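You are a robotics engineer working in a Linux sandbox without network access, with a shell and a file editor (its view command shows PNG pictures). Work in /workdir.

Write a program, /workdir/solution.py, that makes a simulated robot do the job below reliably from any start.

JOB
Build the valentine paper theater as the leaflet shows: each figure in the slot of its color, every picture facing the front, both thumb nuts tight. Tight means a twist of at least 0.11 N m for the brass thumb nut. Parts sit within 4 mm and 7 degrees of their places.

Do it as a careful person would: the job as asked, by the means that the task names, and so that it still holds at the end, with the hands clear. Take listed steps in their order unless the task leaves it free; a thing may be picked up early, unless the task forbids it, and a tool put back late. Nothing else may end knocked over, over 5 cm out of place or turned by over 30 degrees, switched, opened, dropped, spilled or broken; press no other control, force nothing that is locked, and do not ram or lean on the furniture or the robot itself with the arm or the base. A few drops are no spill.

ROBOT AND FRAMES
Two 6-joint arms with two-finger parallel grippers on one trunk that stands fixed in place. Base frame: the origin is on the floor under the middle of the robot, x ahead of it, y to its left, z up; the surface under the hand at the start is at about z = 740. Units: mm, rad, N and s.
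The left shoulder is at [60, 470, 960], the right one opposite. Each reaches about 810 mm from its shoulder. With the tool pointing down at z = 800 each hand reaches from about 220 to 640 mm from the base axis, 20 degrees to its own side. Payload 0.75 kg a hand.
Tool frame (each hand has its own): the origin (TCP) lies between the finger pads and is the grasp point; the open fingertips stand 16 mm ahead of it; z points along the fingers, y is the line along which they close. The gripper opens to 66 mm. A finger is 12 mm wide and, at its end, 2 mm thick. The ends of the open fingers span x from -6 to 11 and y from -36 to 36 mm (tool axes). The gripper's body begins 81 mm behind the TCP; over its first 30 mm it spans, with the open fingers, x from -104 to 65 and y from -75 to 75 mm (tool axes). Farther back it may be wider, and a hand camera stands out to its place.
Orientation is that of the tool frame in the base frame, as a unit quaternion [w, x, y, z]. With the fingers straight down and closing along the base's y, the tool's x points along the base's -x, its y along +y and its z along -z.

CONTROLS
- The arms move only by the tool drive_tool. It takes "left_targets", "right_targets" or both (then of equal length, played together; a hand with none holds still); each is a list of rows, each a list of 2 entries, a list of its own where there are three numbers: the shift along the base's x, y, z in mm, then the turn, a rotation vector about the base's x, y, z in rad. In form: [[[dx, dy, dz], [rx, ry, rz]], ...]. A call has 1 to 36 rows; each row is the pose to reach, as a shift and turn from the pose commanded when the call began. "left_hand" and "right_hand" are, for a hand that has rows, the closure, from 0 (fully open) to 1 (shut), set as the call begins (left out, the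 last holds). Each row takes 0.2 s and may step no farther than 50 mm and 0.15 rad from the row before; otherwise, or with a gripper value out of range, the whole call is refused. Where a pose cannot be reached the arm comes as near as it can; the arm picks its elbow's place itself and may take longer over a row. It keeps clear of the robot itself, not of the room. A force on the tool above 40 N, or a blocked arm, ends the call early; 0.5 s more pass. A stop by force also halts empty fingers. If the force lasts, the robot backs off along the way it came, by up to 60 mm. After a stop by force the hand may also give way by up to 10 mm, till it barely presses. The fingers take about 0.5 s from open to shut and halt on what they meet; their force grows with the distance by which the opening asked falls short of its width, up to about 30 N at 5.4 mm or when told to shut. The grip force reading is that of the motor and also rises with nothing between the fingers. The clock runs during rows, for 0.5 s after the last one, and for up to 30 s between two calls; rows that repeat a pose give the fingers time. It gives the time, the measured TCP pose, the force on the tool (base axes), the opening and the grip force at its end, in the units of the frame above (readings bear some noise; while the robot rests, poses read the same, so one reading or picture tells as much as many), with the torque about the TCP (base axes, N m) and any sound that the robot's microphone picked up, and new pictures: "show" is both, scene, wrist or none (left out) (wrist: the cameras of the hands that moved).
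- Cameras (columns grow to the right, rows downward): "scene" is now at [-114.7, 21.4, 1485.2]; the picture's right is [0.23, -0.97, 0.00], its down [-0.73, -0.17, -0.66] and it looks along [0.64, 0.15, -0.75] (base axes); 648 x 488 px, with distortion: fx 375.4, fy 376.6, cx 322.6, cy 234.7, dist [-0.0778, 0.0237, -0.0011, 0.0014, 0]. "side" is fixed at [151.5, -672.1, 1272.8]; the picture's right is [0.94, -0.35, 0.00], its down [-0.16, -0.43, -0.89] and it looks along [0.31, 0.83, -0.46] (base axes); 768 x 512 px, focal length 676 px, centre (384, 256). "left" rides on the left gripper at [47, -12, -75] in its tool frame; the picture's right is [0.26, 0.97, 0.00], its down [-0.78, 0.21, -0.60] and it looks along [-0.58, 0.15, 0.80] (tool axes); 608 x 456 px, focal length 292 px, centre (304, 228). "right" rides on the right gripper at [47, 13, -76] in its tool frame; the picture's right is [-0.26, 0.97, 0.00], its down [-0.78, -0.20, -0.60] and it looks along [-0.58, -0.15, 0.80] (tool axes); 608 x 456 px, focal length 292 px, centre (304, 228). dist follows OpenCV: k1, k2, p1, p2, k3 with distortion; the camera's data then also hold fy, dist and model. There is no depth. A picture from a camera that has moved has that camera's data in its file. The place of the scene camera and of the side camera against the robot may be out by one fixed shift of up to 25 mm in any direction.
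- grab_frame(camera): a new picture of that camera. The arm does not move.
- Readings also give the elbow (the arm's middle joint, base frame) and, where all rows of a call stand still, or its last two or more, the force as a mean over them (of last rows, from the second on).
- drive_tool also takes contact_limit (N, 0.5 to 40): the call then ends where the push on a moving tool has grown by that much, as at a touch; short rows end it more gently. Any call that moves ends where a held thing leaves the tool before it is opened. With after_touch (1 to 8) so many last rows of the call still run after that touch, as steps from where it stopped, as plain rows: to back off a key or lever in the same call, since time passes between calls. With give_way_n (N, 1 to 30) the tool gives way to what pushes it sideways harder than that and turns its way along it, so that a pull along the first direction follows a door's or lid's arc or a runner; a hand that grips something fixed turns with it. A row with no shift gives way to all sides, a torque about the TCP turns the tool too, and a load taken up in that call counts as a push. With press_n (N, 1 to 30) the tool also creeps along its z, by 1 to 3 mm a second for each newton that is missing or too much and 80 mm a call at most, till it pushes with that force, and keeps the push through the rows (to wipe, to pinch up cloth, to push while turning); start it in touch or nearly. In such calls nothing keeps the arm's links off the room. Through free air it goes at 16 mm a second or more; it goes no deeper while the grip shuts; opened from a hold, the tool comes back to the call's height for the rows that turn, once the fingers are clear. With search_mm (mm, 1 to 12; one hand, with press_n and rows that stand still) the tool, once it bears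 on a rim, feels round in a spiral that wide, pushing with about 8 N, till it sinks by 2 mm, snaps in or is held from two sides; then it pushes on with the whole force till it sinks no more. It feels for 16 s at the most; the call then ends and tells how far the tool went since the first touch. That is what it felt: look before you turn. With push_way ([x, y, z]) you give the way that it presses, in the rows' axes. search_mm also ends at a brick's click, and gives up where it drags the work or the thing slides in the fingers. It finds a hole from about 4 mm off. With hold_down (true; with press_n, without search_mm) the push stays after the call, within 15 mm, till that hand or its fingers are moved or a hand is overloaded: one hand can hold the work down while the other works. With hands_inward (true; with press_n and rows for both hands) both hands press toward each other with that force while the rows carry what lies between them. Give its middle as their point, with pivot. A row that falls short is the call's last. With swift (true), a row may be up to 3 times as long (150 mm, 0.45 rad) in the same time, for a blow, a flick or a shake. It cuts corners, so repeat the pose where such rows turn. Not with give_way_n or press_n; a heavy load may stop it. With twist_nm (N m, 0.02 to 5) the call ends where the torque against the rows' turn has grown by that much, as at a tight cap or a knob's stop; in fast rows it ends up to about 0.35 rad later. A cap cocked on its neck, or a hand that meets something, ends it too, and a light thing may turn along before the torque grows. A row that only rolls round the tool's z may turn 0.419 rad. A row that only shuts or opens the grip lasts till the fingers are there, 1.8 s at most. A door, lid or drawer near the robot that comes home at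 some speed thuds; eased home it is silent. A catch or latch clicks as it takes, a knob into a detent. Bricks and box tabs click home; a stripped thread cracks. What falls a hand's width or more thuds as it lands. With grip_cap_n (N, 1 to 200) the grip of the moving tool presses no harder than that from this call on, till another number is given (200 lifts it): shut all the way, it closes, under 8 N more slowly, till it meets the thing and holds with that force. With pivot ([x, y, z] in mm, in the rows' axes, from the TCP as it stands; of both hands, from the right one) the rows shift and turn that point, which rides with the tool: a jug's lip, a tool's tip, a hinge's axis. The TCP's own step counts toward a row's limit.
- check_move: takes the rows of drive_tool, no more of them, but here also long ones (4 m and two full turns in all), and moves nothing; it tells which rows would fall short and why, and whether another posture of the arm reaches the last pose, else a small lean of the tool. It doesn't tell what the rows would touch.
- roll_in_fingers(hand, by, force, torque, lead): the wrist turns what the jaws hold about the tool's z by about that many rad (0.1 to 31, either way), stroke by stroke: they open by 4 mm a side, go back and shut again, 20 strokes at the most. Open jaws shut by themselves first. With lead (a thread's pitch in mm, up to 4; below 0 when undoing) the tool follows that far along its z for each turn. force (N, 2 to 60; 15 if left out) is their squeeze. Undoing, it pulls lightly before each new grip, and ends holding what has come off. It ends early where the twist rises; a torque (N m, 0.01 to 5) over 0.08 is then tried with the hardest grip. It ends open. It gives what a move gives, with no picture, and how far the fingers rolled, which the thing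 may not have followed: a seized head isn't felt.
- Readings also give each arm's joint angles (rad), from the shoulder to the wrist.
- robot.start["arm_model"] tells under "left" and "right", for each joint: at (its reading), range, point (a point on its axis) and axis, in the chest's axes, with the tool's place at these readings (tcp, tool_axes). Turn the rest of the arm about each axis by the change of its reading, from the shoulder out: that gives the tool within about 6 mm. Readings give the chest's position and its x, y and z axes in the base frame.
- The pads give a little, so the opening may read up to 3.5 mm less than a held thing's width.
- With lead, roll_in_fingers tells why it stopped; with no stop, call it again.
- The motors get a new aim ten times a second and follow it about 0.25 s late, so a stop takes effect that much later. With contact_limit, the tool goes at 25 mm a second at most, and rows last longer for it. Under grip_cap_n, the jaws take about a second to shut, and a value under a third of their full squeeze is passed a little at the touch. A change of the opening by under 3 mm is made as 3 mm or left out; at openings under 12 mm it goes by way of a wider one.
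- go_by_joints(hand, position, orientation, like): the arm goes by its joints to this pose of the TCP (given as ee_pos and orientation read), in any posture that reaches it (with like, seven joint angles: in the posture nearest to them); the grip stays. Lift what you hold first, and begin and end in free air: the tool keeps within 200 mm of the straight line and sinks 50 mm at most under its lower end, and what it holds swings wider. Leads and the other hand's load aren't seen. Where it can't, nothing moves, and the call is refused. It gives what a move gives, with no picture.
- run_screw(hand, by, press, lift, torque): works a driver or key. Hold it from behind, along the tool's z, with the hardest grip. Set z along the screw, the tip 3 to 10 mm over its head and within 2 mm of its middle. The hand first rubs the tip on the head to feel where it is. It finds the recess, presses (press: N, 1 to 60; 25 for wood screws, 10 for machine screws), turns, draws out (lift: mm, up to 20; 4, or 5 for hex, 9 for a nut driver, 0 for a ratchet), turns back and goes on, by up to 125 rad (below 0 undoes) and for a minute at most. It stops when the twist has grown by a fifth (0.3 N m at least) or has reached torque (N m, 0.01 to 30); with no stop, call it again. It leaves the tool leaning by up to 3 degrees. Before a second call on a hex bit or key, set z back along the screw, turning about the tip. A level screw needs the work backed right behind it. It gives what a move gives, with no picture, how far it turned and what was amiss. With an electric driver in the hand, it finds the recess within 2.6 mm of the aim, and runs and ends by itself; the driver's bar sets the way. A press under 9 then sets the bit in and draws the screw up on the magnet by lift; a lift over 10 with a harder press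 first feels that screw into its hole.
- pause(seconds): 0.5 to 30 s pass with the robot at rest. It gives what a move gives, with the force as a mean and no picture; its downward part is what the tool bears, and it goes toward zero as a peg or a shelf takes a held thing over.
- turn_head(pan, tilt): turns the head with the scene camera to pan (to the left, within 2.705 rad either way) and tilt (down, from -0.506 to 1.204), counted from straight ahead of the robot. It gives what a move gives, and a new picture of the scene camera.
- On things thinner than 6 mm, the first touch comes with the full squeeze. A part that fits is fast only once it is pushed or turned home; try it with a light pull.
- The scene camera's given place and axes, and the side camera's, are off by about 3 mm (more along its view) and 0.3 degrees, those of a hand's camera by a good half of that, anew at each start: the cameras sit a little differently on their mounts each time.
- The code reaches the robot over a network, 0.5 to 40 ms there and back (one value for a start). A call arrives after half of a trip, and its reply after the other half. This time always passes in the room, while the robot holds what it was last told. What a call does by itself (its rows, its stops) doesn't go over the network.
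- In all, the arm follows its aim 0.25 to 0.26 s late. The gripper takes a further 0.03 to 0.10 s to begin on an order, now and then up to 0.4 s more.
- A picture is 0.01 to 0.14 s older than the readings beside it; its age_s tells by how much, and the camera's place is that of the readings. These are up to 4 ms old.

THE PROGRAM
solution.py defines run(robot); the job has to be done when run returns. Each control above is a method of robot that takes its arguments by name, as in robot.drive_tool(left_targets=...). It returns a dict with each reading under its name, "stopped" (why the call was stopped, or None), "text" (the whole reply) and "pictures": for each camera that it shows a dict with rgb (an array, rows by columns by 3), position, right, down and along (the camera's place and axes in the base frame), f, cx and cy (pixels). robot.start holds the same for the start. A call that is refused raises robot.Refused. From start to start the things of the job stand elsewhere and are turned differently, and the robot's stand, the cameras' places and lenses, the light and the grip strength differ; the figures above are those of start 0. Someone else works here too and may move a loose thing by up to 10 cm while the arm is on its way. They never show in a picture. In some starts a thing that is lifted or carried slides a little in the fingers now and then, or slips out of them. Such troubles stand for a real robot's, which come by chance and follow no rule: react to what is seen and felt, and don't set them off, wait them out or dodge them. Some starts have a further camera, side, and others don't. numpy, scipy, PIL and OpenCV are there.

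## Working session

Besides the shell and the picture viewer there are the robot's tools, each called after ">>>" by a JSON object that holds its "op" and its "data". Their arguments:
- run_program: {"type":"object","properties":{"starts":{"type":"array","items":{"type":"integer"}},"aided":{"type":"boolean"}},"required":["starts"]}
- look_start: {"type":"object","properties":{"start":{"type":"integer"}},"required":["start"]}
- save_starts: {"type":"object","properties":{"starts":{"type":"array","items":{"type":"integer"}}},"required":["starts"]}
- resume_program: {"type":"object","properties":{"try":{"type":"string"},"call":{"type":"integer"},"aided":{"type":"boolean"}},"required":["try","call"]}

Start 0 reads:
time: 0.0
left_ee_pos: [356.0, 219.1, 1016.8]
left_orientation: [-0.008, 0.001, 1.0, 0.006]
left_force: [0.6, 0.0, -0.3]
left_ft_torque: [-0.02, 0.01, 0.0]
left_gripper_width: 66.0
left_grip_force: 0.0
left_joint angles: [0.703, 0.117, 0.0, 1.569, 0.002, 1.477, 0.7]
left_elbow: [131.9, 409.3, 1251.0]
right_ee_pos: [278.6, -73.5, 1067.5]
right_orientation: [-0.004, -0.003, 1.0, -0.009]
right_force: [-0.5, 0.0, 0.3]
right_ft_torque: [0.03, 0.01, 0.0]
right_gripper_width: 66.0
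right_grip_force: 0.1
right_joint angles: [1.066, 0.356, 0.0, 1.058, 0.0, 1.749, 1.061]
right_elbow: [138.0, -329.0, 1220.0]
chest position: [-0.2, -0.0, 960.0]
chest axes: [[1.0, 0.0004, 0.0], [-0.0004, 1.0, 0.0], [0.0, 0.0, 1.0]]
head pan, tilt: [0.229, 0.848]
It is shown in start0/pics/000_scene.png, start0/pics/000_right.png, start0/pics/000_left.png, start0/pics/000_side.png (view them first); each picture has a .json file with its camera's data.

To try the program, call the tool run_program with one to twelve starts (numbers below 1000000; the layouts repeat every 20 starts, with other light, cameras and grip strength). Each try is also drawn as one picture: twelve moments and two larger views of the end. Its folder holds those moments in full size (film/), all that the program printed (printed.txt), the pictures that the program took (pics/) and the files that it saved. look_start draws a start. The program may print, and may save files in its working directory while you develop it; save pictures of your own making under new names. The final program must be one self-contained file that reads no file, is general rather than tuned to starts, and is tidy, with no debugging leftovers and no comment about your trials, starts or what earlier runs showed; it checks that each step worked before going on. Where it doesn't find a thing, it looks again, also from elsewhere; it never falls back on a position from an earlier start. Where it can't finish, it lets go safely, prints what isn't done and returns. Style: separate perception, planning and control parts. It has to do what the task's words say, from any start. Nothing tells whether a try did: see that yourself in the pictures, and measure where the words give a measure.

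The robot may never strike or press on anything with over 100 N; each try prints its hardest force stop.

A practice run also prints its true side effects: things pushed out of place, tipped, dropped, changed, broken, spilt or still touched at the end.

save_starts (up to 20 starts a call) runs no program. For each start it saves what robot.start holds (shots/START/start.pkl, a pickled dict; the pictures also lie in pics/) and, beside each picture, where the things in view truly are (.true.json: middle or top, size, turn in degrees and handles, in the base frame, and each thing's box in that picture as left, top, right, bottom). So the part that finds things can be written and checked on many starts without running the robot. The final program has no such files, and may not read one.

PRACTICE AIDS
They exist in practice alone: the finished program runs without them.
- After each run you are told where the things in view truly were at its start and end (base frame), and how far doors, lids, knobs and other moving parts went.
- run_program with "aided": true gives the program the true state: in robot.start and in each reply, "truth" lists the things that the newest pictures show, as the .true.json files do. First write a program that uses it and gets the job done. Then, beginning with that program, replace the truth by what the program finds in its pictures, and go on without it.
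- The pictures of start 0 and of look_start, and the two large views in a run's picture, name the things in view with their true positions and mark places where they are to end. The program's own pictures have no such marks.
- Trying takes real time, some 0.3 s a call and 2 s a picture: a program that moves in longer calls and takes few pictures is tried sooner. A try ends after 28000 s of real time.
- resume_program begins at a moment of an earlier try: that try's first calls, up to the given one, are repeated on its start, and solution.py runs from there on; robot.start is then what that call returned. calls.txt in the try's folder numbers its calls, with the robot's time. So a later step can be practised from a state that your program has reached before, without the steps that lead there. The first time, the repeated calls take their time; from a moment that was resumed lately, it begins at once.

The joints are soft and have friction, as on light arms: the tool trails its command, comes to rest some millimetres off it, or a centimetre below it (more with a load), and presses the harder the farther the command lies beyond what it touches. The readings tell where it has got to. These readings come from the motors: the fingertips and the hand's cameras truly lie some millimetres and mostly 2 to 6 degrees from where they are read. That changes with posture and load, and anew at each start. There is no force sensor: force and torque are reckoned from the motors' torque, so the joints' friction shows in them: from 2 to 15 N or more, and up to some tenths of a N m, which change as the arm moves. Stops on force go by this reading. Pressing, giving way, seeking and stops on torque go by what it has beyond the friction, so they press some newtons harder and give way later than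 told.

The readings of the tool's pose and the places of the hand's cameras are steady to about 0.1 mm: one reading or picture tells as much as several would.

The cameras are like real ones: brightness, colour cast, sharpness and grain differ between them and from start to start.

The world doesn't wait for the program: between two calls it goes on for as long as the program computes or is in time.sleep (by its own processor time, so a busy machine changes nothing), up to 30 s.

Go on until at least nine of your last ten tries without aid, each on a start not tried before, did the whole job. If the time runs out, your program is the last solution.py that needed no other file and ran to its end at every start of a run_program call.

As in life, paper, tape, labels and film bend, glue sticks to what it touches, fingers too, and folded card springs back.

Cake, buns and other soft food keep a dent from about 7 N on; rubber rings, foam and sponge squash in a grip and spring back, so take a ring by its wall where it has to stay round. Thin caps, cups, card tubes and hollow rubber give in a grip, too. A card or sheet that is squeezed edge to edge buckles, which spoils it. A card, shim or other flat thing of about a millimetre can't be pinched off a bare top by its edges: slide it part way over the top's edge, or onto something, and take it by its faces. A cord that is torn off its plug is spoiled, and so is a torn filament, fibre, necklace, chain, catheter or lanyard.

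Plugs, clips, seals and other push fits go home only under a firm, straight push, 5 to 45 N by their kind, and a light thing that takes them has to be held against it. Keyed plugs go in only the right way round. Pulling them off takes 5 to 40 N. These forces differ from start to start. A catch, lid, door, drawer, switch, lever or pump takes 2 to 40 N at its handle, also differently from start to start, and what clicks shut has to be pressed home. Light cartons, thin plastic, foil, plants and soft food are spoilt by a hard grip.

```bash
cd /workdir; ls -laR . | head -60; cat start0/pics/*.json; nproc; free -g; python3 -V; pip list 2>/dev/null
```

```text
.:
total 16
drwxr-xr-x  4 agent agent 4096 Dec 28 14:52 .
drwxr-xr-x 22 root  root  4096 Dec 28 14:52 ..
drwxr-xr-x  2 agent agent 4096 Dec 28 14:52 pics
drwxr-xr-x  3 agent agent 4096 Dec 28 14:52 start0

./pics:
total 8
drwxr-xr-x 2 agent agent 4096 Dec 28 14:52 .
drwxr-xr-x 4 agent agent 4096 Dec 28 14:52 ..

./start0:
total 12
drwxr-xr-x 3 agent agent 4096 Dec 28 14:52 .
drwxr-xr-x 4 agent agent 4096 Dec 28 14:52 ..
drwxr-xr-x 2 agent agent 4096 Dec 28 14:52 pics

./start0/pics:
total 1772
drwxr-xr-x 2 agent agent   4096 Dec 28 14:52 .
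drwxr-xr-x 3 agent agent   4096 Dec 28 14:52 ..
-rw-r--r-- 1 agent agent    194 Jan  1  1970 000_left.json
-rw-r--r-- 1 agent agent 387535 Jan  1  1970 000_left.png
-rw-r--r-- 1 agent agent    198 Jan  1  1970 000_right.json
-rw-r--r-- 1 agent agent 405361 Jan  1  1970 000_right.png
-rw-r--r-- 1 agent agent    273 Jan  1  1970 000_scene.json
-rw-r--r-- 1 agent agent 381132 Jan  1  1970 000_scene.png
-rw-r--r-- 1 agent agent    196 Jan  1  1970 000_side.json
-rw-r--r-- 1 agent agent 608398 Jan  1  1970 000_side.png
{"position": [310.2, 206.1, 1093.1], "right": [-0.2523, 0.9676, 0.0174], "down": [0.786, 0.1943, 0.587], "along": [0.5646, 0.1618, -0.8094], "f": 292.2, "cx": 304.0, "cy": 228.0, "age_s": 0.097}{"position": [231.3, -59.7, 1141.8], "right": [0.2523, 0.9675, -0.0181], "down": [0.7816, -0.1928, 0.5932], "along": [0.5704, -0.1638, -0.8048], "f": 292.2, "cx": 304.0, "cy": 228.0, "age_s": 0.118}{"position": [-114.7, 21.4, 1485.2], "right": [0.2268, -0.974, 0.0], "down": [-0.731, -0.1702, -0.6608], "along": [0.6436, 0.1498, -0.7506], "f": 375.4, "cx": 322.6, "cy": 234.7, "fy": 376.6, "dist": [-0.0778, 0.0237, -0.0011, 0.0014, 0], "model": "radial", "age_s": 0.123}{"position": [151.5, -672.1, 1272.8], "right": [0.9358, -0.3526, 0.0], "down": [-0.1614, -0.4284, -0.889], "along": [0.3135, 0.8319, -0.4578], "f": 675.9, "cx": 384.0, "cy": 256.0, "age_s": 0.107}2
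               total        used        free      shared  buff/cache   available
Mem:               3           0           3           0           0           3
Swap:              0           0           0
Python 3.13.15
```

View /workdir/start0/pics/000_scene.png

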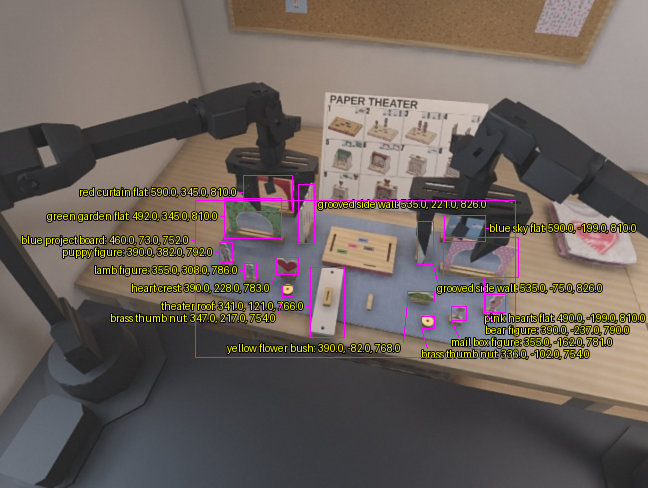

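View /workdir/start0/pics/000_right.png

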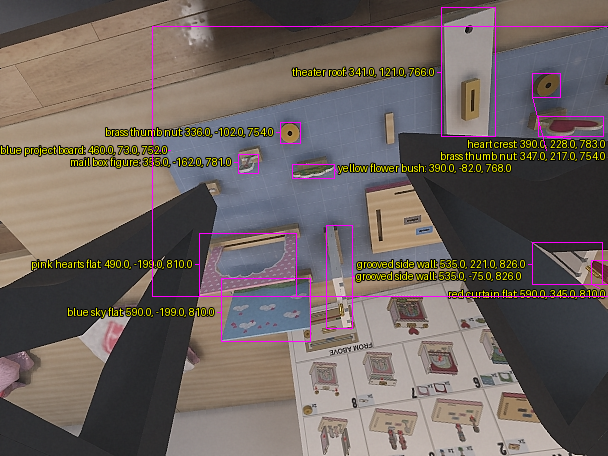

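View /workdir/start0/pics/000_left.png

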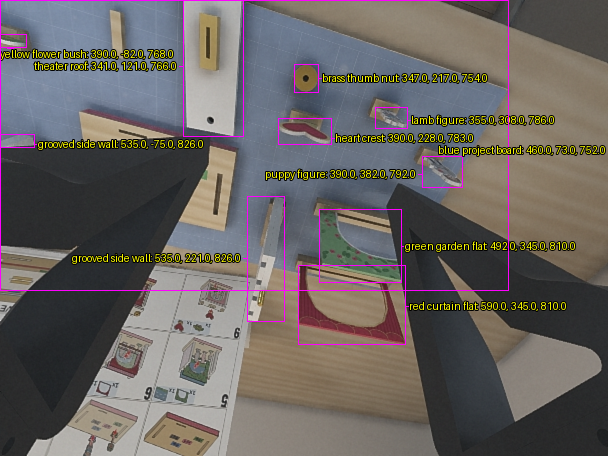

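View /workdir/start0/pics/000_side.png

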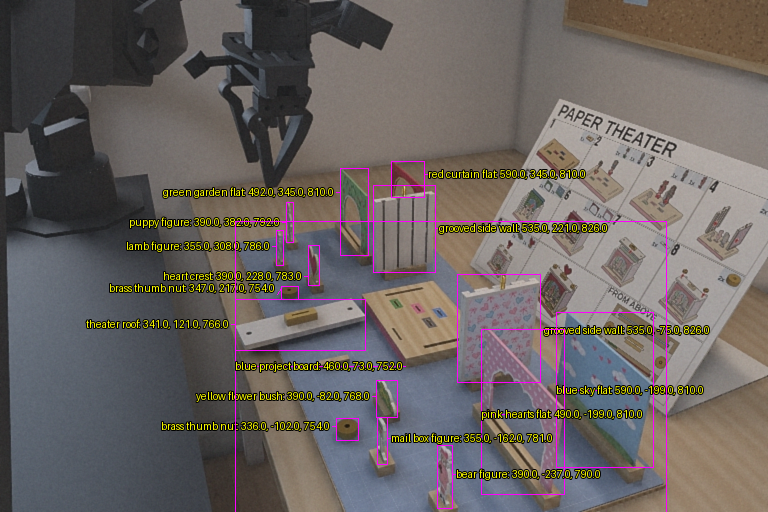

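>>> {"op": "save_starts", "data": {"starts": [0,1,2,3,4,5,6,7,8,9,10,11,12,13,14,15,16,17,18,19]}}

```text
shots/0: start.pkl, pics/000_scene.true.json, pics/000_right.true.json, pics/000_left.true.json, pics/000_side.true.json
shots/1: start.pkl, pics/000_scene.true.json, pics/000_right.true.json, pics/000_left.true.json, pics/000_side.true.json
shots/2: start.pkl, pics/000_scene.true.json, pics/000_right.true.json, pics/000_left.true.json, pics/000_side.true.json
shots/3: start.pkl, pics/000_scene.true.json, pics/000_right.true.json, pics/000_left.true.json, pics/000_side.true.json
shots/4: start.pkl, pics/000_scene.true.json, pics/000_right.true.json, pics/000_left.true.json, pics/000_side.true.json
shots/5: start.pkl, pics/000_scene.true.json, pics/000_right.true.json, pics/000_left.true.json, pics/000_side.true.json
shots/6: start.pkl, pics/000_scene.true.json, pics/000_right.true.json, pics/000_left.true.json, pics/000_side.true.json
shots/7: start.pkl, pics/000_scene.true.json, pics/000_right.true.json, pics/000_left.true.json, pics/000_side.true.json
shots/8: start.pkl, pics/000_scene.true.json, pics/000_right.true.json, pics/000_left.true.json, pics/000_side.true.json
shots/9: start.pkl, pics/000_scene.true.json, pics/000_right.true.json, pics/000_left.true.json, pics/000_side.true.json
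shots/10: start.pkl, pics/000_scene.true.json, pics/000_right.true.json, pics/000_left.true.json, pics/000_side.true.json
shots/11: start.pkl, pics/000_scene.true.json, pics/000_right.true.json, pics/000_left.true.json, pics/000_side.true.json
shots/12: start.pkl, pics/000_scene.true.json, pics/000_right.true.json, pics/000_left.true.json, pics/000_side.true.json
shots/13: start.pkl, pics/000_scene.true.json, pics/000_right.true.json, pics/000_left.true.json, pics/000_side.true.json
shots/14: start.pkl, pics/000_scene.true.json, pics/000_right.true.json, pics/000_left.true.json, pics/000_side.true.json
shots/15: start.pkl, pics/000_scene.true.json, pics/000_right.true.json, pics/000_left.true.json, pics/000_side.true.json
shots/16: start.pkl, pics/000_scene.true.json, pics/000_right.true.json, pics/000_left.true.json, pics/000_side.true.json
shots/17: start.pkl, pics/000_scene.true.json, pics/000_right.true.json, pics/000_left.true.json, pics/000_side.true.json
shots/18: start.pkl, pics/000_scene.true.json, pics/000_right.true.json, pics/000_left.true.json, pics/000_side.true.json
shots/19: start.pkl, pics/000_scene.true.json, pics/000_right.true.json, pics/000_left.true.json, pics/000_side.true.json
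```

```bash
cd /workdir; ls -la shots/0 shots/0/pics; cat shots/0/pics/000_scene.true.json; echo; python3 -c "
import pickle
d=pickle.load(open('shots/0/start.pkl','rb'))
for k,v in d.items():
    if k=='pictures':
        for c,p in v.items():
            print(c,{a:(b.shape if hasattr(b,'shape') else b) for a,b in p.items()})
    else: print(k,v)
"; python3 -c "
import numpy,scipy,cv2,PIL;print(numpy.__version__,scipy.__version__,cv2.__version__,PIL.__version__)"; python3 -c "import matplotlib"; python3 -c "import torch"; python3 -c "import sklearn"; which gcc g++ cc
```

```text
shots/0:
total 3724
drwxr-xr-x  3 agent agent    4096 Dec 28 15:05 .
drwxr-xr-x 22 agent agent    4096 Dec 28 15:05 ..
drwxr-xr-x  2 agent agent    4096 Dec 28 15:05 pics
-rw-r--r--  1 agent agent 3797037 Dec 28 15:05 start.pkl

shots/0/pics:
total 1772
drwxr-xr-x 2 agent agent   4096 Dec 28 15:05 .
drwxr-xr-x 3 agent agent   4096 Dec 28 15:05 ..
-rw-r--r-- 1 agent agent    194 Jan  1  1970 000_left.json
-rw-r--r-- 1 agent agent 386339 Jan  1  1970 000_left.png
-rw-r--r-- 1 agent agent   2648 Jan  1  1970 000_left.true.json
-rw-r--r-- 1 agent agent    198 Jan  1  1970 000_right.json
-rw-r--r-- 1 agent agent 399660 Jan  1  1970 000_right.png
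-rw-r--r-- 1 agent agent   2688 Jan  1  1970 000_right.true.json
-rw-r--r-- 1 agent agent    273 Jan  1  1970 000_scene.json
-rw-r--r-- 1 agent agent 368109 Jan  1  1970 000_scene.png
-rw-r--r-- 1 agent agent   2809 Jan  1  1970 000_scene.true.json
-rw-r--r-- 1 agent agent    196 Jan  1  1970 000_side.json
-rw-r--r-- 1 agent agent 611069 Jan  1  1970 000_side.png
-rw-r--r-- 1 agent agent   2809 Jan  1  1970 000_side.true.json
{"time_s": 0.0, "things": [{"name": "grooved side wall", "centre": [535.0, 221.0, 826.0], "size": [12.0, 96.0, 149.0], "yaw": -90.0, "tilt": 0, "foot_top_z": [751.0, 900.0], "box": [298, 184, 314, 243]}, {"name": "grooved side wall", "centre": [535.0, -75.0, 826.0], "size": [12.0, 96.0, 149.0], "yaw": 90.0, "tilt": 0, "foot_top_z": [751.0, 900.0], "box": [417, 221, 433, 264]}, {"name": "blue sky flat", "centre": [590.0, -199.0, 810.0], "size": [139.0, 3.0, 118.0], "yaw": -90.0, "tilt": 0, "foot_top_z": [751.0, 869.0], "box": [444, 215, 485, 241]}, {"name": "green garden flat", "centre": [492.0, 345.0, 810.0], "size": [139.0, 3.0, 118.0], "yaw": -90.0, "tilt": 2, "foot_top_z": [751.0, 869.0], "box": [224, 198, 281, 238]}, {"name": "pink hearts flat", "centre": [490.0, -199.0, 810.0], "size": [139.0, 3.0, 118.0], "yaw": -90.0, "tilt": 0, "foot_top_z": [751.0, 869.0], "box": [443, 237, 518, 277]}, {"name": "red curtain flat", "centre": [590.0, 345.0, 810.0], "size": [139.0, 3.0, 118.0], "yaw": -90.0, "tilt": 0, "foot_top_z": [751.0, 869.0], "box": [243, 175, 292, 211]}, {"name": "bear figure", "centre": [390.0, -237.0, 790.0], "size": [27.0, 3.0, 77.0], "yaw": -90.0, "tilt": 0, "foot_top_z": [752.0, 829.0], "box": [485, 294, 505, 312]}, {"name": "puppy figure", "centre": [390.0, 382.0, 792.0], "size": [26.0, 3.0, 80.0], "yaw": -90.0, "tilt": 0, "foot_top_z":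 [752.0, 832.0], "box": [219, 242, 232, 262]}, {"name": "lamb figure", "centre": [355.0, 308.0, 786.0], "size": [22.0, 3.0, 67.0], "yaw": -90.0, "tilt": 0, "foot_top_z": [752.0, 819.0], "box": [244, 263, 256, 279]}, {"name": "mail box figure", "centre": [355.0, -162.0, 781.0], "size": [22.0, 3.0, 58.0], "yaw": -90.0, "tilt": 0, "foot_top_z": [752.0, 810.0], "box": [451, 306, 466, 320]}, {"name": "yellow flower bush", "centre": [390.0, -82.0, 768.0], "size": [58.0, 3.0, 33.0], "yaw": -90.0, "tilt": 0, "foot_top_z": [752.0, 785.0], "box": [407, 291, 434, 301]}, {"name": "theater roof", "centre": [341.0, 121.0, 766.0], "size": [172.0, 52.0, 20.0], "yaw": 4.0, "tilt": 0, "foot_top_z": [756.0, 776.0], "box": [310, 267, 344, 337]}, {"name": "heart crest", "centre": [390.0, 228.0, 783.0], "size": [54.0, 3.0, 62.0], "yaw": -90.0, "tilt": 0, "foot_top_z": [752.0, 814.0], "box": [276, 257, 298, 274]}, {"name": "brass thumb nut", "centre": [347.0, 217.0, 754.0], "size": [25.0, 25.0, 12.0], "yaw": -45.0, "tilt": 0, "foot_top_z": [748.0, 760.0], "box": [282, 285, 293, 296]}, {"name": "brass thumb nut", "centre": [336.0, -102.0, 754.0], "size": [25.0, 25.0, 12.0], "yaw": 165.0, "tilt": 0, "foot_top_z": [748.0, 760.0], "box": [421, 316, 434, 328]}, {"name": "blue project board", "centre": [460.0, 73.0, 752.0], "size": [720.0, 320.0, 25.0], "yaw": -90.0, "tilt": 0, "foot_top_z": [740.0, 765.0], "box": [195, 200, 515, 357]}]}
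stopped None
text time: 0.0
left_ee_pos: [356.0, 219.1, 1016.8]
left_orientation: [-0.008, 0.001, 1.0, 0.006]
left_force: [0.6, 0.0, -0.3]
left_ft_torque: [-0.02, 0.01, 0.0]
left_gripper_width: 66.0
left_grip_force: 0.0
left_joint angles: [0.703, 0.117, 0.0, 1.569, 0.002, 1.477, 0.7]
left_elbow: [131.9, 409.3, 1251.0]
right_ee_pos: [278.6, -73.5, 1067.5]
right_orientation: [-0.004, -0.003, 1.0, -0.009]
right_force: [-0.5, 0.0, 0.3]
right_ft_torque: [0.03, 0.01, 0.0]
right_gripper_width: 66.0
right_grip_force: 0.1
right_joint angles: [1.066, 0.356, 0.0, 1.058, 0.0, 1.749, 1.061]
right_elbow: [138.0, -329.0, 1220.0]
chest position: [-0.2, -0.0, 960.0]
chest axes: [[1.0, 0.0004, 0.0], [-0.0004, 1.0, 0.0], [0.0, 0.0, 1.0]]
head pan, tilt: [0.229, 0.848]
time 0.0
left_ee_pos [356.0, 219.1, 1016.8]
left_orientation [-0.008, 0.001, 1.0, 0.006]
left_force [0.6, 0.0, -0.3]
left_ft_torque [-0.02, 0.01, 0.0]
left_gripper_width 66.0
left_grip_force 0.0
left_joint angles [0.703, 0.117, 0.0, 1.569, 0.002, 1.477, 0.7]
left_elbow [131.9, 409.3, 1251.0]
right_ee_pos [278.6, -73.5, 1067.5]
right_orientation [-0.004, -0.003, 1.0, -0.009]
right_force [-0.5, 0.0, 0.3]
right_ft_torque [0.03, 0.01, 0.0]
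right_gripper_width 66.0
right_grip_force 0.1
right_joint angles [1.066, 0.356, 0.0, 1.058, 0.0, 1.749, 1.061]
right_elbow [138.0, -329.0, 1220.0]
chest position [-0.2, -0.0, 960.0]
chest axes [[1.0, 0.0004, 0.0], [-0.0004, 1.0, 0.0], [0.0, 0.0, 1.0]]
head pan, tilt [0.229, 0.848]
scene {'position': (3,), 'right': (3,), 'down': (3,), 'along': (3,), 'f': 375.4, 'cx': 322.6, 'cy': 234.7, 'fy': 376.6, 'dist': (5,), 'model': 'radial', 'age_s': 0.123, 'rgb': (488, 648, 3)}
right {'position': (3,), 'right': (3,), 'down': (3,), 'along': (3,), 'f': 292.2, 'cx': 304.0, 'cy': 228.0, 'age_s': 0.118, 'rgb': (456, 608, 3)}
left {'position': (3,), 'right': (3,), 'down': (3,), 'along': (3,), 'f': 292.2, 'cx': 304.0, 'cy': 228.0, 'age_s': 0.097, 'rgb': (456, 608, 3)}
side {'position': (3,), 'right': (3,), 'down': (3,), 'along': (3,), 'f': 675.9, 'cx': 384.0, 'cy': 256.0, 'age_s': 0.107, 'rgb': (512, 768, 3)}
arm_model {'left': {'at': [0.7025, 0.11729, 0.0, 1.56923, 0.00192, 1.47568, 0.69935], 'range': [[-3.05433, 3.05433], [-1.81514, 1.22173], [0.0, 0.0], [0.03491, 3.10669], [-3.05433, 3.05433], [-1.8326, 2.19911], [-3.05433, 3.05433]], 'point': [[60.0, 470.0, -48.0], [60.0, 470.0, 0.0], [60.0, 470.0, 0.0], [131.9, 409.1, 291.0], [283.5, 280.7, 267.9], [359.3, 216.6, 256.4], [357.6, 217.8, 151.6]], 'axis': [[0.0, 0.0, -1.0], [0.6462, 0.7632, 0.0], [0.0, 0.0, 0.0], [0.6462, 0.7632, 0.0], [-0.7581, 0.6418, 0.1154], [0.646, 0.7633, -0.0018], [0.0169, -0.0119, 0.9998]], 'slides': [False, False, False, False, False, False, False], 'tcp': [356.0, 218.9, 56.7], 'tool_axes': [[-0.9999, 0.0022, 0.0162], [0.0024, 0.9999, 0.0119], [-0.0161, 0.0119, -0.9998]]}, 'right': {'at': [1.06692, 0.35657, 0.0, 1.05732, -0.00035, 1.7483, 1.06099], 'range': [[-3.05433, 3.05433], [-1.81514, 1.22173], [0.0, 0.0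], [0.03491, 3.10669], [-3.05433, 3.05433], [-1.8326, 2.19911], [-3.05433, 3.05433]], 'point': [[60.0, -470.0, -48.1], [60.0, -470.0, 0.0], [60.0, -470.0, 0.0], [137.5, -329.4, 260.4], [232.9, -156.4, 291.6], [280.6, -69.9, 307.2], [279.5, -71.8, 202.5]], 'axis': [[0.0, 0.0, 1.0], [-0.8757, 0.4828, 0.0], [0.0, 0.0, 0.0], [-0.8757, 0.4828, 0.0], [0.4769, 0.865, 0.1563], [-0.8757, 0.4828, -0.0003], [-0.0097, -0.0181, -0.9998]], 'slides': [False, False, False, False, False, False, False], 'tcp': [278.7, -73.6, 107.5], 'tool_axes': [[-0.9999, -0.005, 0.009], [-0.0052, 0.9998, -0.0181], [-0.0089, -0.0181, -0.9998]]}}
2.3.5 1.16.1 4.12.0 12.3.0Traceback (most recent call last):
  File "<string>", line 1, in <module>
    import matplotlib
ModuleNotFoundError: No module named 'matplotlib'
Traceback (most recent call last):
  File "<string>", line 1, in <module>
    import torch
ModuleNotFoundError: No module named 'torch'
Traceback (most recent call last):
  File "<string>", line 1, in <module>
    import sklearn
ModuleNotFoundError: No module named 'sklearn'
which: no gcc in (/usr/local/sbin:/usr/local/bin:/usr/sbin:/usr/bin:/sbin:/bin)
which: no g++ in (/usr/local/sbin:/usr/local/bin:/usr/sbin:/usr/bin:/sbin:/bin)
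which: no cc in (/usr/local/sbin:/usr/local/bin:/usr/sbin:/usr/bin:/sbin:/bin)
```

```bash
cd /workdir; mkdir -p tmp; python3 -c "
import json,pickle,numpy as np,glob
for s in range(20):
    d=pickle.load(open(f'shots/{s}/start.pkl','rb'))
    T={}
    for c in ['scene','side','left','right']:
        for t in json.load(open(f'shots/{s}/pics/000_{c}.true.json'))['things']:
            T[(t['name'],tuple(t['centre']))]=t
    print('start',s,list(d['pictures']),d['left_ee_pos'],d['right_ee_pos'],d['head pan, tilt'],d['chest position'])
    if s<6:
      for k,t in T.items(): print('   ',t['name'],t['centre'],t['size'],t['yaw'],t['tilt'])
    else:
      for k,t in T.items():
        if 'board' in t['name']: print('   ',t['name'],t['centre'],t['size'],t['yaw'],t['tilt'])
"
python3 -c "
from PIL import Image
ims=[Image.open(f'/workdir/shots/{s}/pics/000_side.png') for s in range(6)]
W=Image.new('RGB',(768*2,512*3))
for i,im in enumerate(ims): W.paste(im,((i%2)*768,(i//2)*512))
W.save('/workdir/tmp/a.png')
im=Image.open('/workdir/shots/0/pics/000_side.png').crop((440,80,768,420)).resize((328*4,340*4),Image.LANCZOS);im.save('/workdir/tmp/b.png')
"
```

```text
start 0 ['scene', 'right', 'left', 'side'] [356.0, 219.1, 1016.8] [278.6, -73.5, 1067.5] [0.229, 0.848] [-0.2, -0.0, 960.0]
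    grooved side wall [535.0, 221.0, 826.0] [12.0, 96.0, 149.0] -90.0 0
    grooved side wall [535.0, -75.0, 826.0] [12.0, 96.0, 149.0] 90.0 0
    blue sky flat [590.0, -199.0, 810.0] [139.0, 3.0, 118.0] -90.0 0
    green garden flat [492.0, 345.0, 810.0] [139.0, 3.0, 118.0] -90.0 2
    pink hearts flat [490.0, -199.0, 810.0] [139.0, 3.0, 118.0] -90.0 0
    red curtain flat [590.0, 345.0, 810.0] [139.0, 3.0, 118.0] -90.0 0
    bear figure [390.0, -237.0, 790.0] [27.0, 3.0, 77.0] -90.0 0
    puppy figure [390.0, 382.0, 792.0] [26.0, 3.0, 80.0] -90.0 0
    lamb figure [355.0, 308.0, 786.0] [22.0, 3.0, 67.0] -90.0 0
    mail box figure [355.0, -162.0, 781.0] [22.0, 3.0, 58.0] -90.0 0
    yellow flower bush [390.0, -82.0, 768.0] [58.0, 3.0, 33.0] -90.0 0
    theater roof [341.0, 121.0, 766.0] [172.0, 52.0, 20.0] 4.0 0
    heart crest [390.0, 228.0, 783.0] [54.0, 3.0, 62.0] -90.0 0
    brass thumb nut [347.0, 217.0, 754.0] [25.0, 25.0, 12.0] -45.0 0
    brass thumb nut [336.0, -102.0, 754.0] [25.0, 25.0, 12.0] 165.0 0
    blue project board [460.0, 73.0, 752.0] [720.0, 320.0, 25.0] -90.0 0
start 1 ['scene', 'right', 'left', 'side'] [313.0, 163.8, 1041.3] [332.7, -118.7, 1050.6] [0.178, 0.998] [0.1, -0.1, 960.1]
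    grooved side wall [535.0, 171.0, 826.0] [12.0, 96.0, 149.0] -90.0 0
    grooved side wall [535.0, -125.0, 826.0] [12.0, 96.0, 149.0] 90.0 0
    blue sky flat [590.0, -249.0, 810.0] [139.0, 3.0, 118.0] -90.0 0
    green garden flat [492.0, 295.0, 810.0] [139.0, 3.0, 118.0] -90.0 2
    pink hearts flat [490.0, -249.0, 810.0] [139.0, 3.0, 118.0] -90.0 0
    red curtain flat [590.0, 295.0, 810.0] [139.0, 3.0, 118.0] -90.0 0
    bear figure [390.0, -287.0, 790.0] [27.0, 3.0, 77.0] -90.0 0
    puppy figure [390.0, 332.0, 792.0] [26.0, 3.0, 80.0] -90.0 0
    lamb figure [355.0, 258.0, 786.0] [22.0, 3.0, 67.0] -90.0 0
    mail box figure [355.0, -212.0, 781.0] [22.0, 3.0, 58.0] -90.0 0
    yellow flower bush [390.0, -132.0, 768.0] [58.0, 3.0, 33.0] -90.0 0
    theater roof [331.0, 32.0, 764.0] [172.0, 52.0, 20.0] 130.0 11
    heart crest [390.0, 178.0, 783.0] [54.0, 3.0, 62.0] -90.0 0
    brass thumb nut [320.0, 198.0, 754.0] [25.0, 25.0, 12.0] 146.0 0
    brass thumb nut [330.0, -112.0, 754.0] [25.0, 25.0, 12.0] -90.0 0
    blue project board [460.0, 23.0, 752.0] [720.0, 320.0, 25.0] -90.0 0
start 2 ['scene', 'right', 'left', 'side'] [362.5, 208.4, 1008.0] [336.3, -105.1, 1015.8] [0.108, 1.096] [-0.1, 0.2, 959.9]
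    grooved side wall [485.0, 171.0, 826.0] [12.0, 96.0, 149.0] -90.0 0
    grooved side wall [485.0, -125.0, 826.0] [12.0, 96.0, 149.0] 90.0 0
    blue sky flat [540.0, -249.0, 810.0] [139.0, 3.0, 118.0] -90.0 0
    green garden flat [442.0, 295.0, 810.0] [139.0, 3.0, 118.0] -90.0 2
    pink hearts flat [440.0, -249.0, 810.0] [139.0, 3.0, 118.0] -90.0 0
    red curtain flat [540.0, 295.0, 810.0] [139.0, 3.0, 118.0] -90.0 0
    bear figure [340.0, -287.0, 790.0] [27.0, 3.0, 77.0] -90.0 0
    puppy figure [340.0, 332.0, 792.0] [26.0, 3.0, 80.0] -90.0 0
    lamb figure [305.0, 258.0, 786.0] [22.0, 3.0, 67.0] -90.0 0
    mail box figure [305.0, -212.0, 781.0] [22.0, 3.0, 58.0] -90.0 0
    yellow flower bush [340.0, -132.0, 768.0] [58.0, 3.0, 33.0] -90.0 0
    theater roof [310.0, 23.0, 766.0] [172.0, 52.0, 20.0] -90.0 0
    heart crest [340.0, 178.0, 783.0] [54.0, 3.0, 62.0] -90.0 0
    brass thumb nut [270.0, 228.0, 754.0] [25.0, 25.0, 12.0] -153.0 0
    brass thumb nut [260.0, -111.0, 754.0] [25.0, 25.0, 12.0] 157.0 0
    blue project board [410.0, 23.0, 752.0] [720.0, 320.0, 25.0] -90.0 0
start 3 ['scene', 'right', 'left', 'side'] [304.4, 180.3, 1073.4] [344.9, -66.9, 957.8] [0.19, 0.805] [0.1, -0.2, 960.0]
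    grooved side wall [535.0, 221.0, 826.0] [12.0, 96.0, 149.0] -90.0 0
    grooved side wall [535.0, -75.0, 826.0] [12.0, 96.0, 149.0] 90.0 0
    blue sky flat [590.0, -199.0, 810.0] [139.0, 3.0, 118.0] -90.0 0
    green garden flat [492.0, 345.0, 810.0] [139.0, 3.0, 118.0] -90.0 2
    pink hearts flat [490.0, -199.0, 810.0] [139.0, 3.0, 118.0] -90.0 0
    red curtain flat [590.0, 345.0, 810.0] [139.0, 3.0, 118.0] -90.0 0
    bear figure [390.0, -237.0, 790.0] [27.0, 3.0, 77.0] -90.0 0
    puppy figure [390.0, 382.0, 792.0] [26.0, 3.0, 80.0] -90.0 0
    lamb figure [355.0, 308.0, 786.0] [22.0, 3.0, 67.0] -90.0 0
    mail box figure [355.0, -162.0, 781.0] [22.0, 3.0, 58.0] -90.0 0
    yellow flower bush [390.0, -82.0, 768.0] [58.0, 3.0, 33.0] -90.0 0
    theater roof [312.0, 60.0, 761.0] [172.0, 52.0, 20.0] 72.0 11
    heart crest [390.0, 228.0, 783.0] [54.0, 3.0, 62.0] -90.0 0
    brass thumb nut [330.0, 208.0, 754.0] [25.0, 25.0, 12.0] -90.0 0
    brass thumb nut [330.0, -62.0, 754.0] [25.0, 25.0, 12.0] -90.0 0
    blue project board [460.0, 73.0, 752.0] [720.0, 320.0, 25.0] -90.0 0
start 4 ['scene', 'right', 'left', 'side'] [372.7, 188.7, 988.2] [322.8, -142.0, 1002.0] [0.086, 0.805] [-0.1, 0.0, 959.9]
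    grooved side wall [535.0, 171.0, 826.0] [12.0, 96.0, 149.0] -90.0 0
    grooved side wall [535.0, -125.0, 826.0] [12.0, 96.0, 149.0] 90.0 0
    blue sky flat [590.0, -249.0, 810.0] [139.0, 3.0, 118.0] -90.0 0
    green garden flat [492.0, 295.0, 810.0] [139.0, 3.0, 118.0] -90.0 2
    pink hearts flat [490.0, -249.0, 810.0] [139.0, 3.0, 118.0] -90.0 0
    red curtain flat [590.0, 295.0, 810.0] [139.0, 3.0, 118.0] -90.0 0
    bear figure [390.0, -287.0, 790.0] [27.0, 3.0, 77.0] -90.0 0
    puppy figure [390.0, 332.0, 792.0] [26.0, 3.0, 80.0] -90.0 0
    lamb figure [355.0, 258.0, 786.0] [22.0, 3.0, 67.0] -90.0 0
    mail box figure [355.0, -212.0, 781.0] [22.0, 3.0, 58.0] -90.0 0
    yellow flower bush [390.0, -132.0, 768.0] [58.0, 3.0, 33.0] -90.0 0
    theater roof [289.0, 35.0, 756.0] [172.0, 52.0, 20.0] 82.0 10
    heart crest [390.0, 178.0, 783.0] [54.0, 3.0, 62.0] -90.0 0
    brass thumb nut [351.0, 184.0, 754.0] [25.0, 25.0, 12.0] -56.0 0
    brass thumb nut [334.0, -129.0, 754.0] [25.0, 25.0, 12.0] -134.0 0
    blue project board [460.0, 23.0, 752.0] [720.0, 320.0, 25.0] -90.0 0
start 5 ['scene', 'right', 'left', 'side'] [389.3, 214.8, 1016.8] [380.6, -170.7, 984.3] [0.01, 0.972] [-0.0, 0.1, 960.0]
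    grooved side wall [585.0, 171.0, 826.0] [12.0, 96.0, 149.0] -90.0 0
    grooved side wall [585.0, -125.0, 826.0] [12.0, 96.0, 149.0] 90.0 0
    blue sky flat [640.0, -249.0, 810.0] [139.0, 3.0, 118.0] -90.0 0
    green garden flat [542.0, 295.0, 810.0] [139.0, 3.0, 118.0] -90.0 2
    pink hearts flat [540.0, -249.0, 810.0] [139.0, 3.0, 118.0] -90.0 0
    red curtain flat [640.0, 295.0, 810.0] [139.0, 3.0, 118.0] -90.0 0
    bear figure [440.0, -287.0, 790.0] [27.0, 3.0, 77.0] -90.0 0
    puppy figure [440.0, 332.0, 792.0] [26.0, 3.0, 80.0] -90.0 0
    lamb figure [405.0, 258.0, 786.0] [22.0, 3.0, 67.0] -90.0 0
    mail box figure [405.0, -212.0, 781.0] [22.0, 3.0, 58.0] -90.0 0
    yellow flower bush [440.0, -132.0, 768.0] [58.0, 3.0, 33.0] -90.0 0
    theater roof [390.0, 56.0, 765.0] [172.0, 52.0, 20.0] 13.0 11
    heart crest [440.0, 178.0, 783.0] [54.0, 3.0, 62.0] -90.0 0
    brass thumb nut [370.0, 223.0, 754.0] [25.0, 25.0, 12.0] 120.0 0
    brass thumb nut [380.0, -112.0, 754.0] [25.0, 25.0, 12.0] -90.0 0
    blue project board [510.0, 23.0, 752.0] [720.0, 320.0, 25.0] -90.0 0
start 6 ['scene', 'right', 'left', 'side'] [326.8, 135.5, 1012.2] [308.4, -173.7, 1086.8] [0.192, 0.82] [-0.1, 0.1, 959.8]
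    blue project board [560.0, -27.0, 752.0] [720.0, 320.0, 25.0] -90.0 0
start 7 ['scene', 'right', 'left', 'side'] [333.4, 114.4, 989.0] [312.8, -165.8, 1079.2] [-0.009, 0.791] [-0.0, -0.2, 959.9]
    blue project board [460.0, -27.0, 752.0] [720.0, 320.0, 25.0] -90.0 0
start 8 ['scene', 'right', 'left', 'side'] [325.5, 139.3, 1048.4] [264.3, -116.4, 1063.9] [0.003, 0.918] [0.1, -0.2, 960.1]
    blue project board [460.0, -27.0, 752.0] [720.0, 320.0, 25.0] -90.0 0
start 9 ['scene', 'right', 'left', 'side'] [307.7, 175.4, 1071.4] [285.3, -39.4, 1044.3] [0.075, 0.923] [-0.0, -0.0, 960.0]
    blue project board [460.0, 73.0, 752.0] [720.0, 320.0, 25.0] -90.0 0
start 10 ['scene', 'right', 'left', 'side'] [324.8, 139.9, 1031.1] [324.4, -138.6, 1037.1] [0.215, 0.698] [0.0, 0.0, 960.1]
    blue project board [510.0, 23.0, 752.0] [720.0, 320.0, 25.0] -90.0 0
start 11 ['scene', 'right', 'left', 'side'] [308.9, 174.1, 1074.0] [346.5, -61.4, 1019.3] [0.29, 1.012] [-0.1, 0.0, 960.0]
    blue project board [460.0, 73.0, 752.0] [720.0, 320.0, 25.0] -90.0 0
start 12 ['scene', 'right', 'left', 'side'] [334.7, 112.6, 1007.7] [362.7, -206.3, 1046.9] [0.031, 0.969] [0.0, 0.1, 959.9]
    blue project board [460.0, -27.0, 752.0] [720.0, 320.0, 25.0] -90.0 0
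start 13 ['scene', 'right', 'left', 'side'] [336.9, 106.2, 1014.3] [301.5, -184.4, 1083.7] [-0.127, 0.834] [0.2, 0.1, 960.1]
    blue project board [460.0, -27.0, 752.0] [720.0, 320.0, 25.0] -90.0 0
start 14 ['scene', 'right', 'left', 'side'] [356.8, 218.5, 1018.0] [268.5, -108.0, 1076.4] [-0.07, 0.757] [0.1, -0.1, 959.9]
    blue project board [510.0, 23.0, 752.0] [720.0, 320.0, 25.0] -90.0 0
start 15 ['scene', 'right', 'left', 'side'] [332.8, 117.4, 992.4] [367.4, -197.9, 984.4] [0.016, 0.897] [-0.1, -0.0, 960.0]
    blue project board [560.0, -27.0, 752.0] [720.0, 320.0, 25.0] -90.0 0
start 16 ['scene', 'right', 'left', 'side'] [448.6, 344.5, 1029.5] [347.2, -57.8, 1025.2] [0.03, 0.723] [0.1, -0.0, 960.0]
    blue project board [460.0, 73.0, 752.0] [720.0, 320.0, 25.0] -90.0 0
start 17 ['scene', 'right', 'left', 'side'] [374.8, 185.1, 1003.4] [277.8, -78.1, 1046.4] [0.016, 0.663] [-0.0, -0.1, 960.0]
    blue project board [560.0, 23.0, 752.0] [720.0, 320.0, 25.0] -90.0 0
start 18 ['scene', 'right', 'left', 'side'] [341.6, 88.4, 1000.8] [325.9, -133.8, 1010.2] [0.124, 0.838] [-0.0, 0.0, 960.0]
    blue project board [410.0, -27.0, 752.0] [720.0, 320.0, 25.0] -90.0 0
start 19 ['scene', 'right', 'left', 'side'] [313.3, 164.9, 1089.4] [333.5, -113.6, 1023.9] [0.127, 0.799] [-0.2, -0.0, 960.1]
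    blue project board [460.0, 73.0, 752.0] [720.0, 320.0, 25.0] -90.0 0
```

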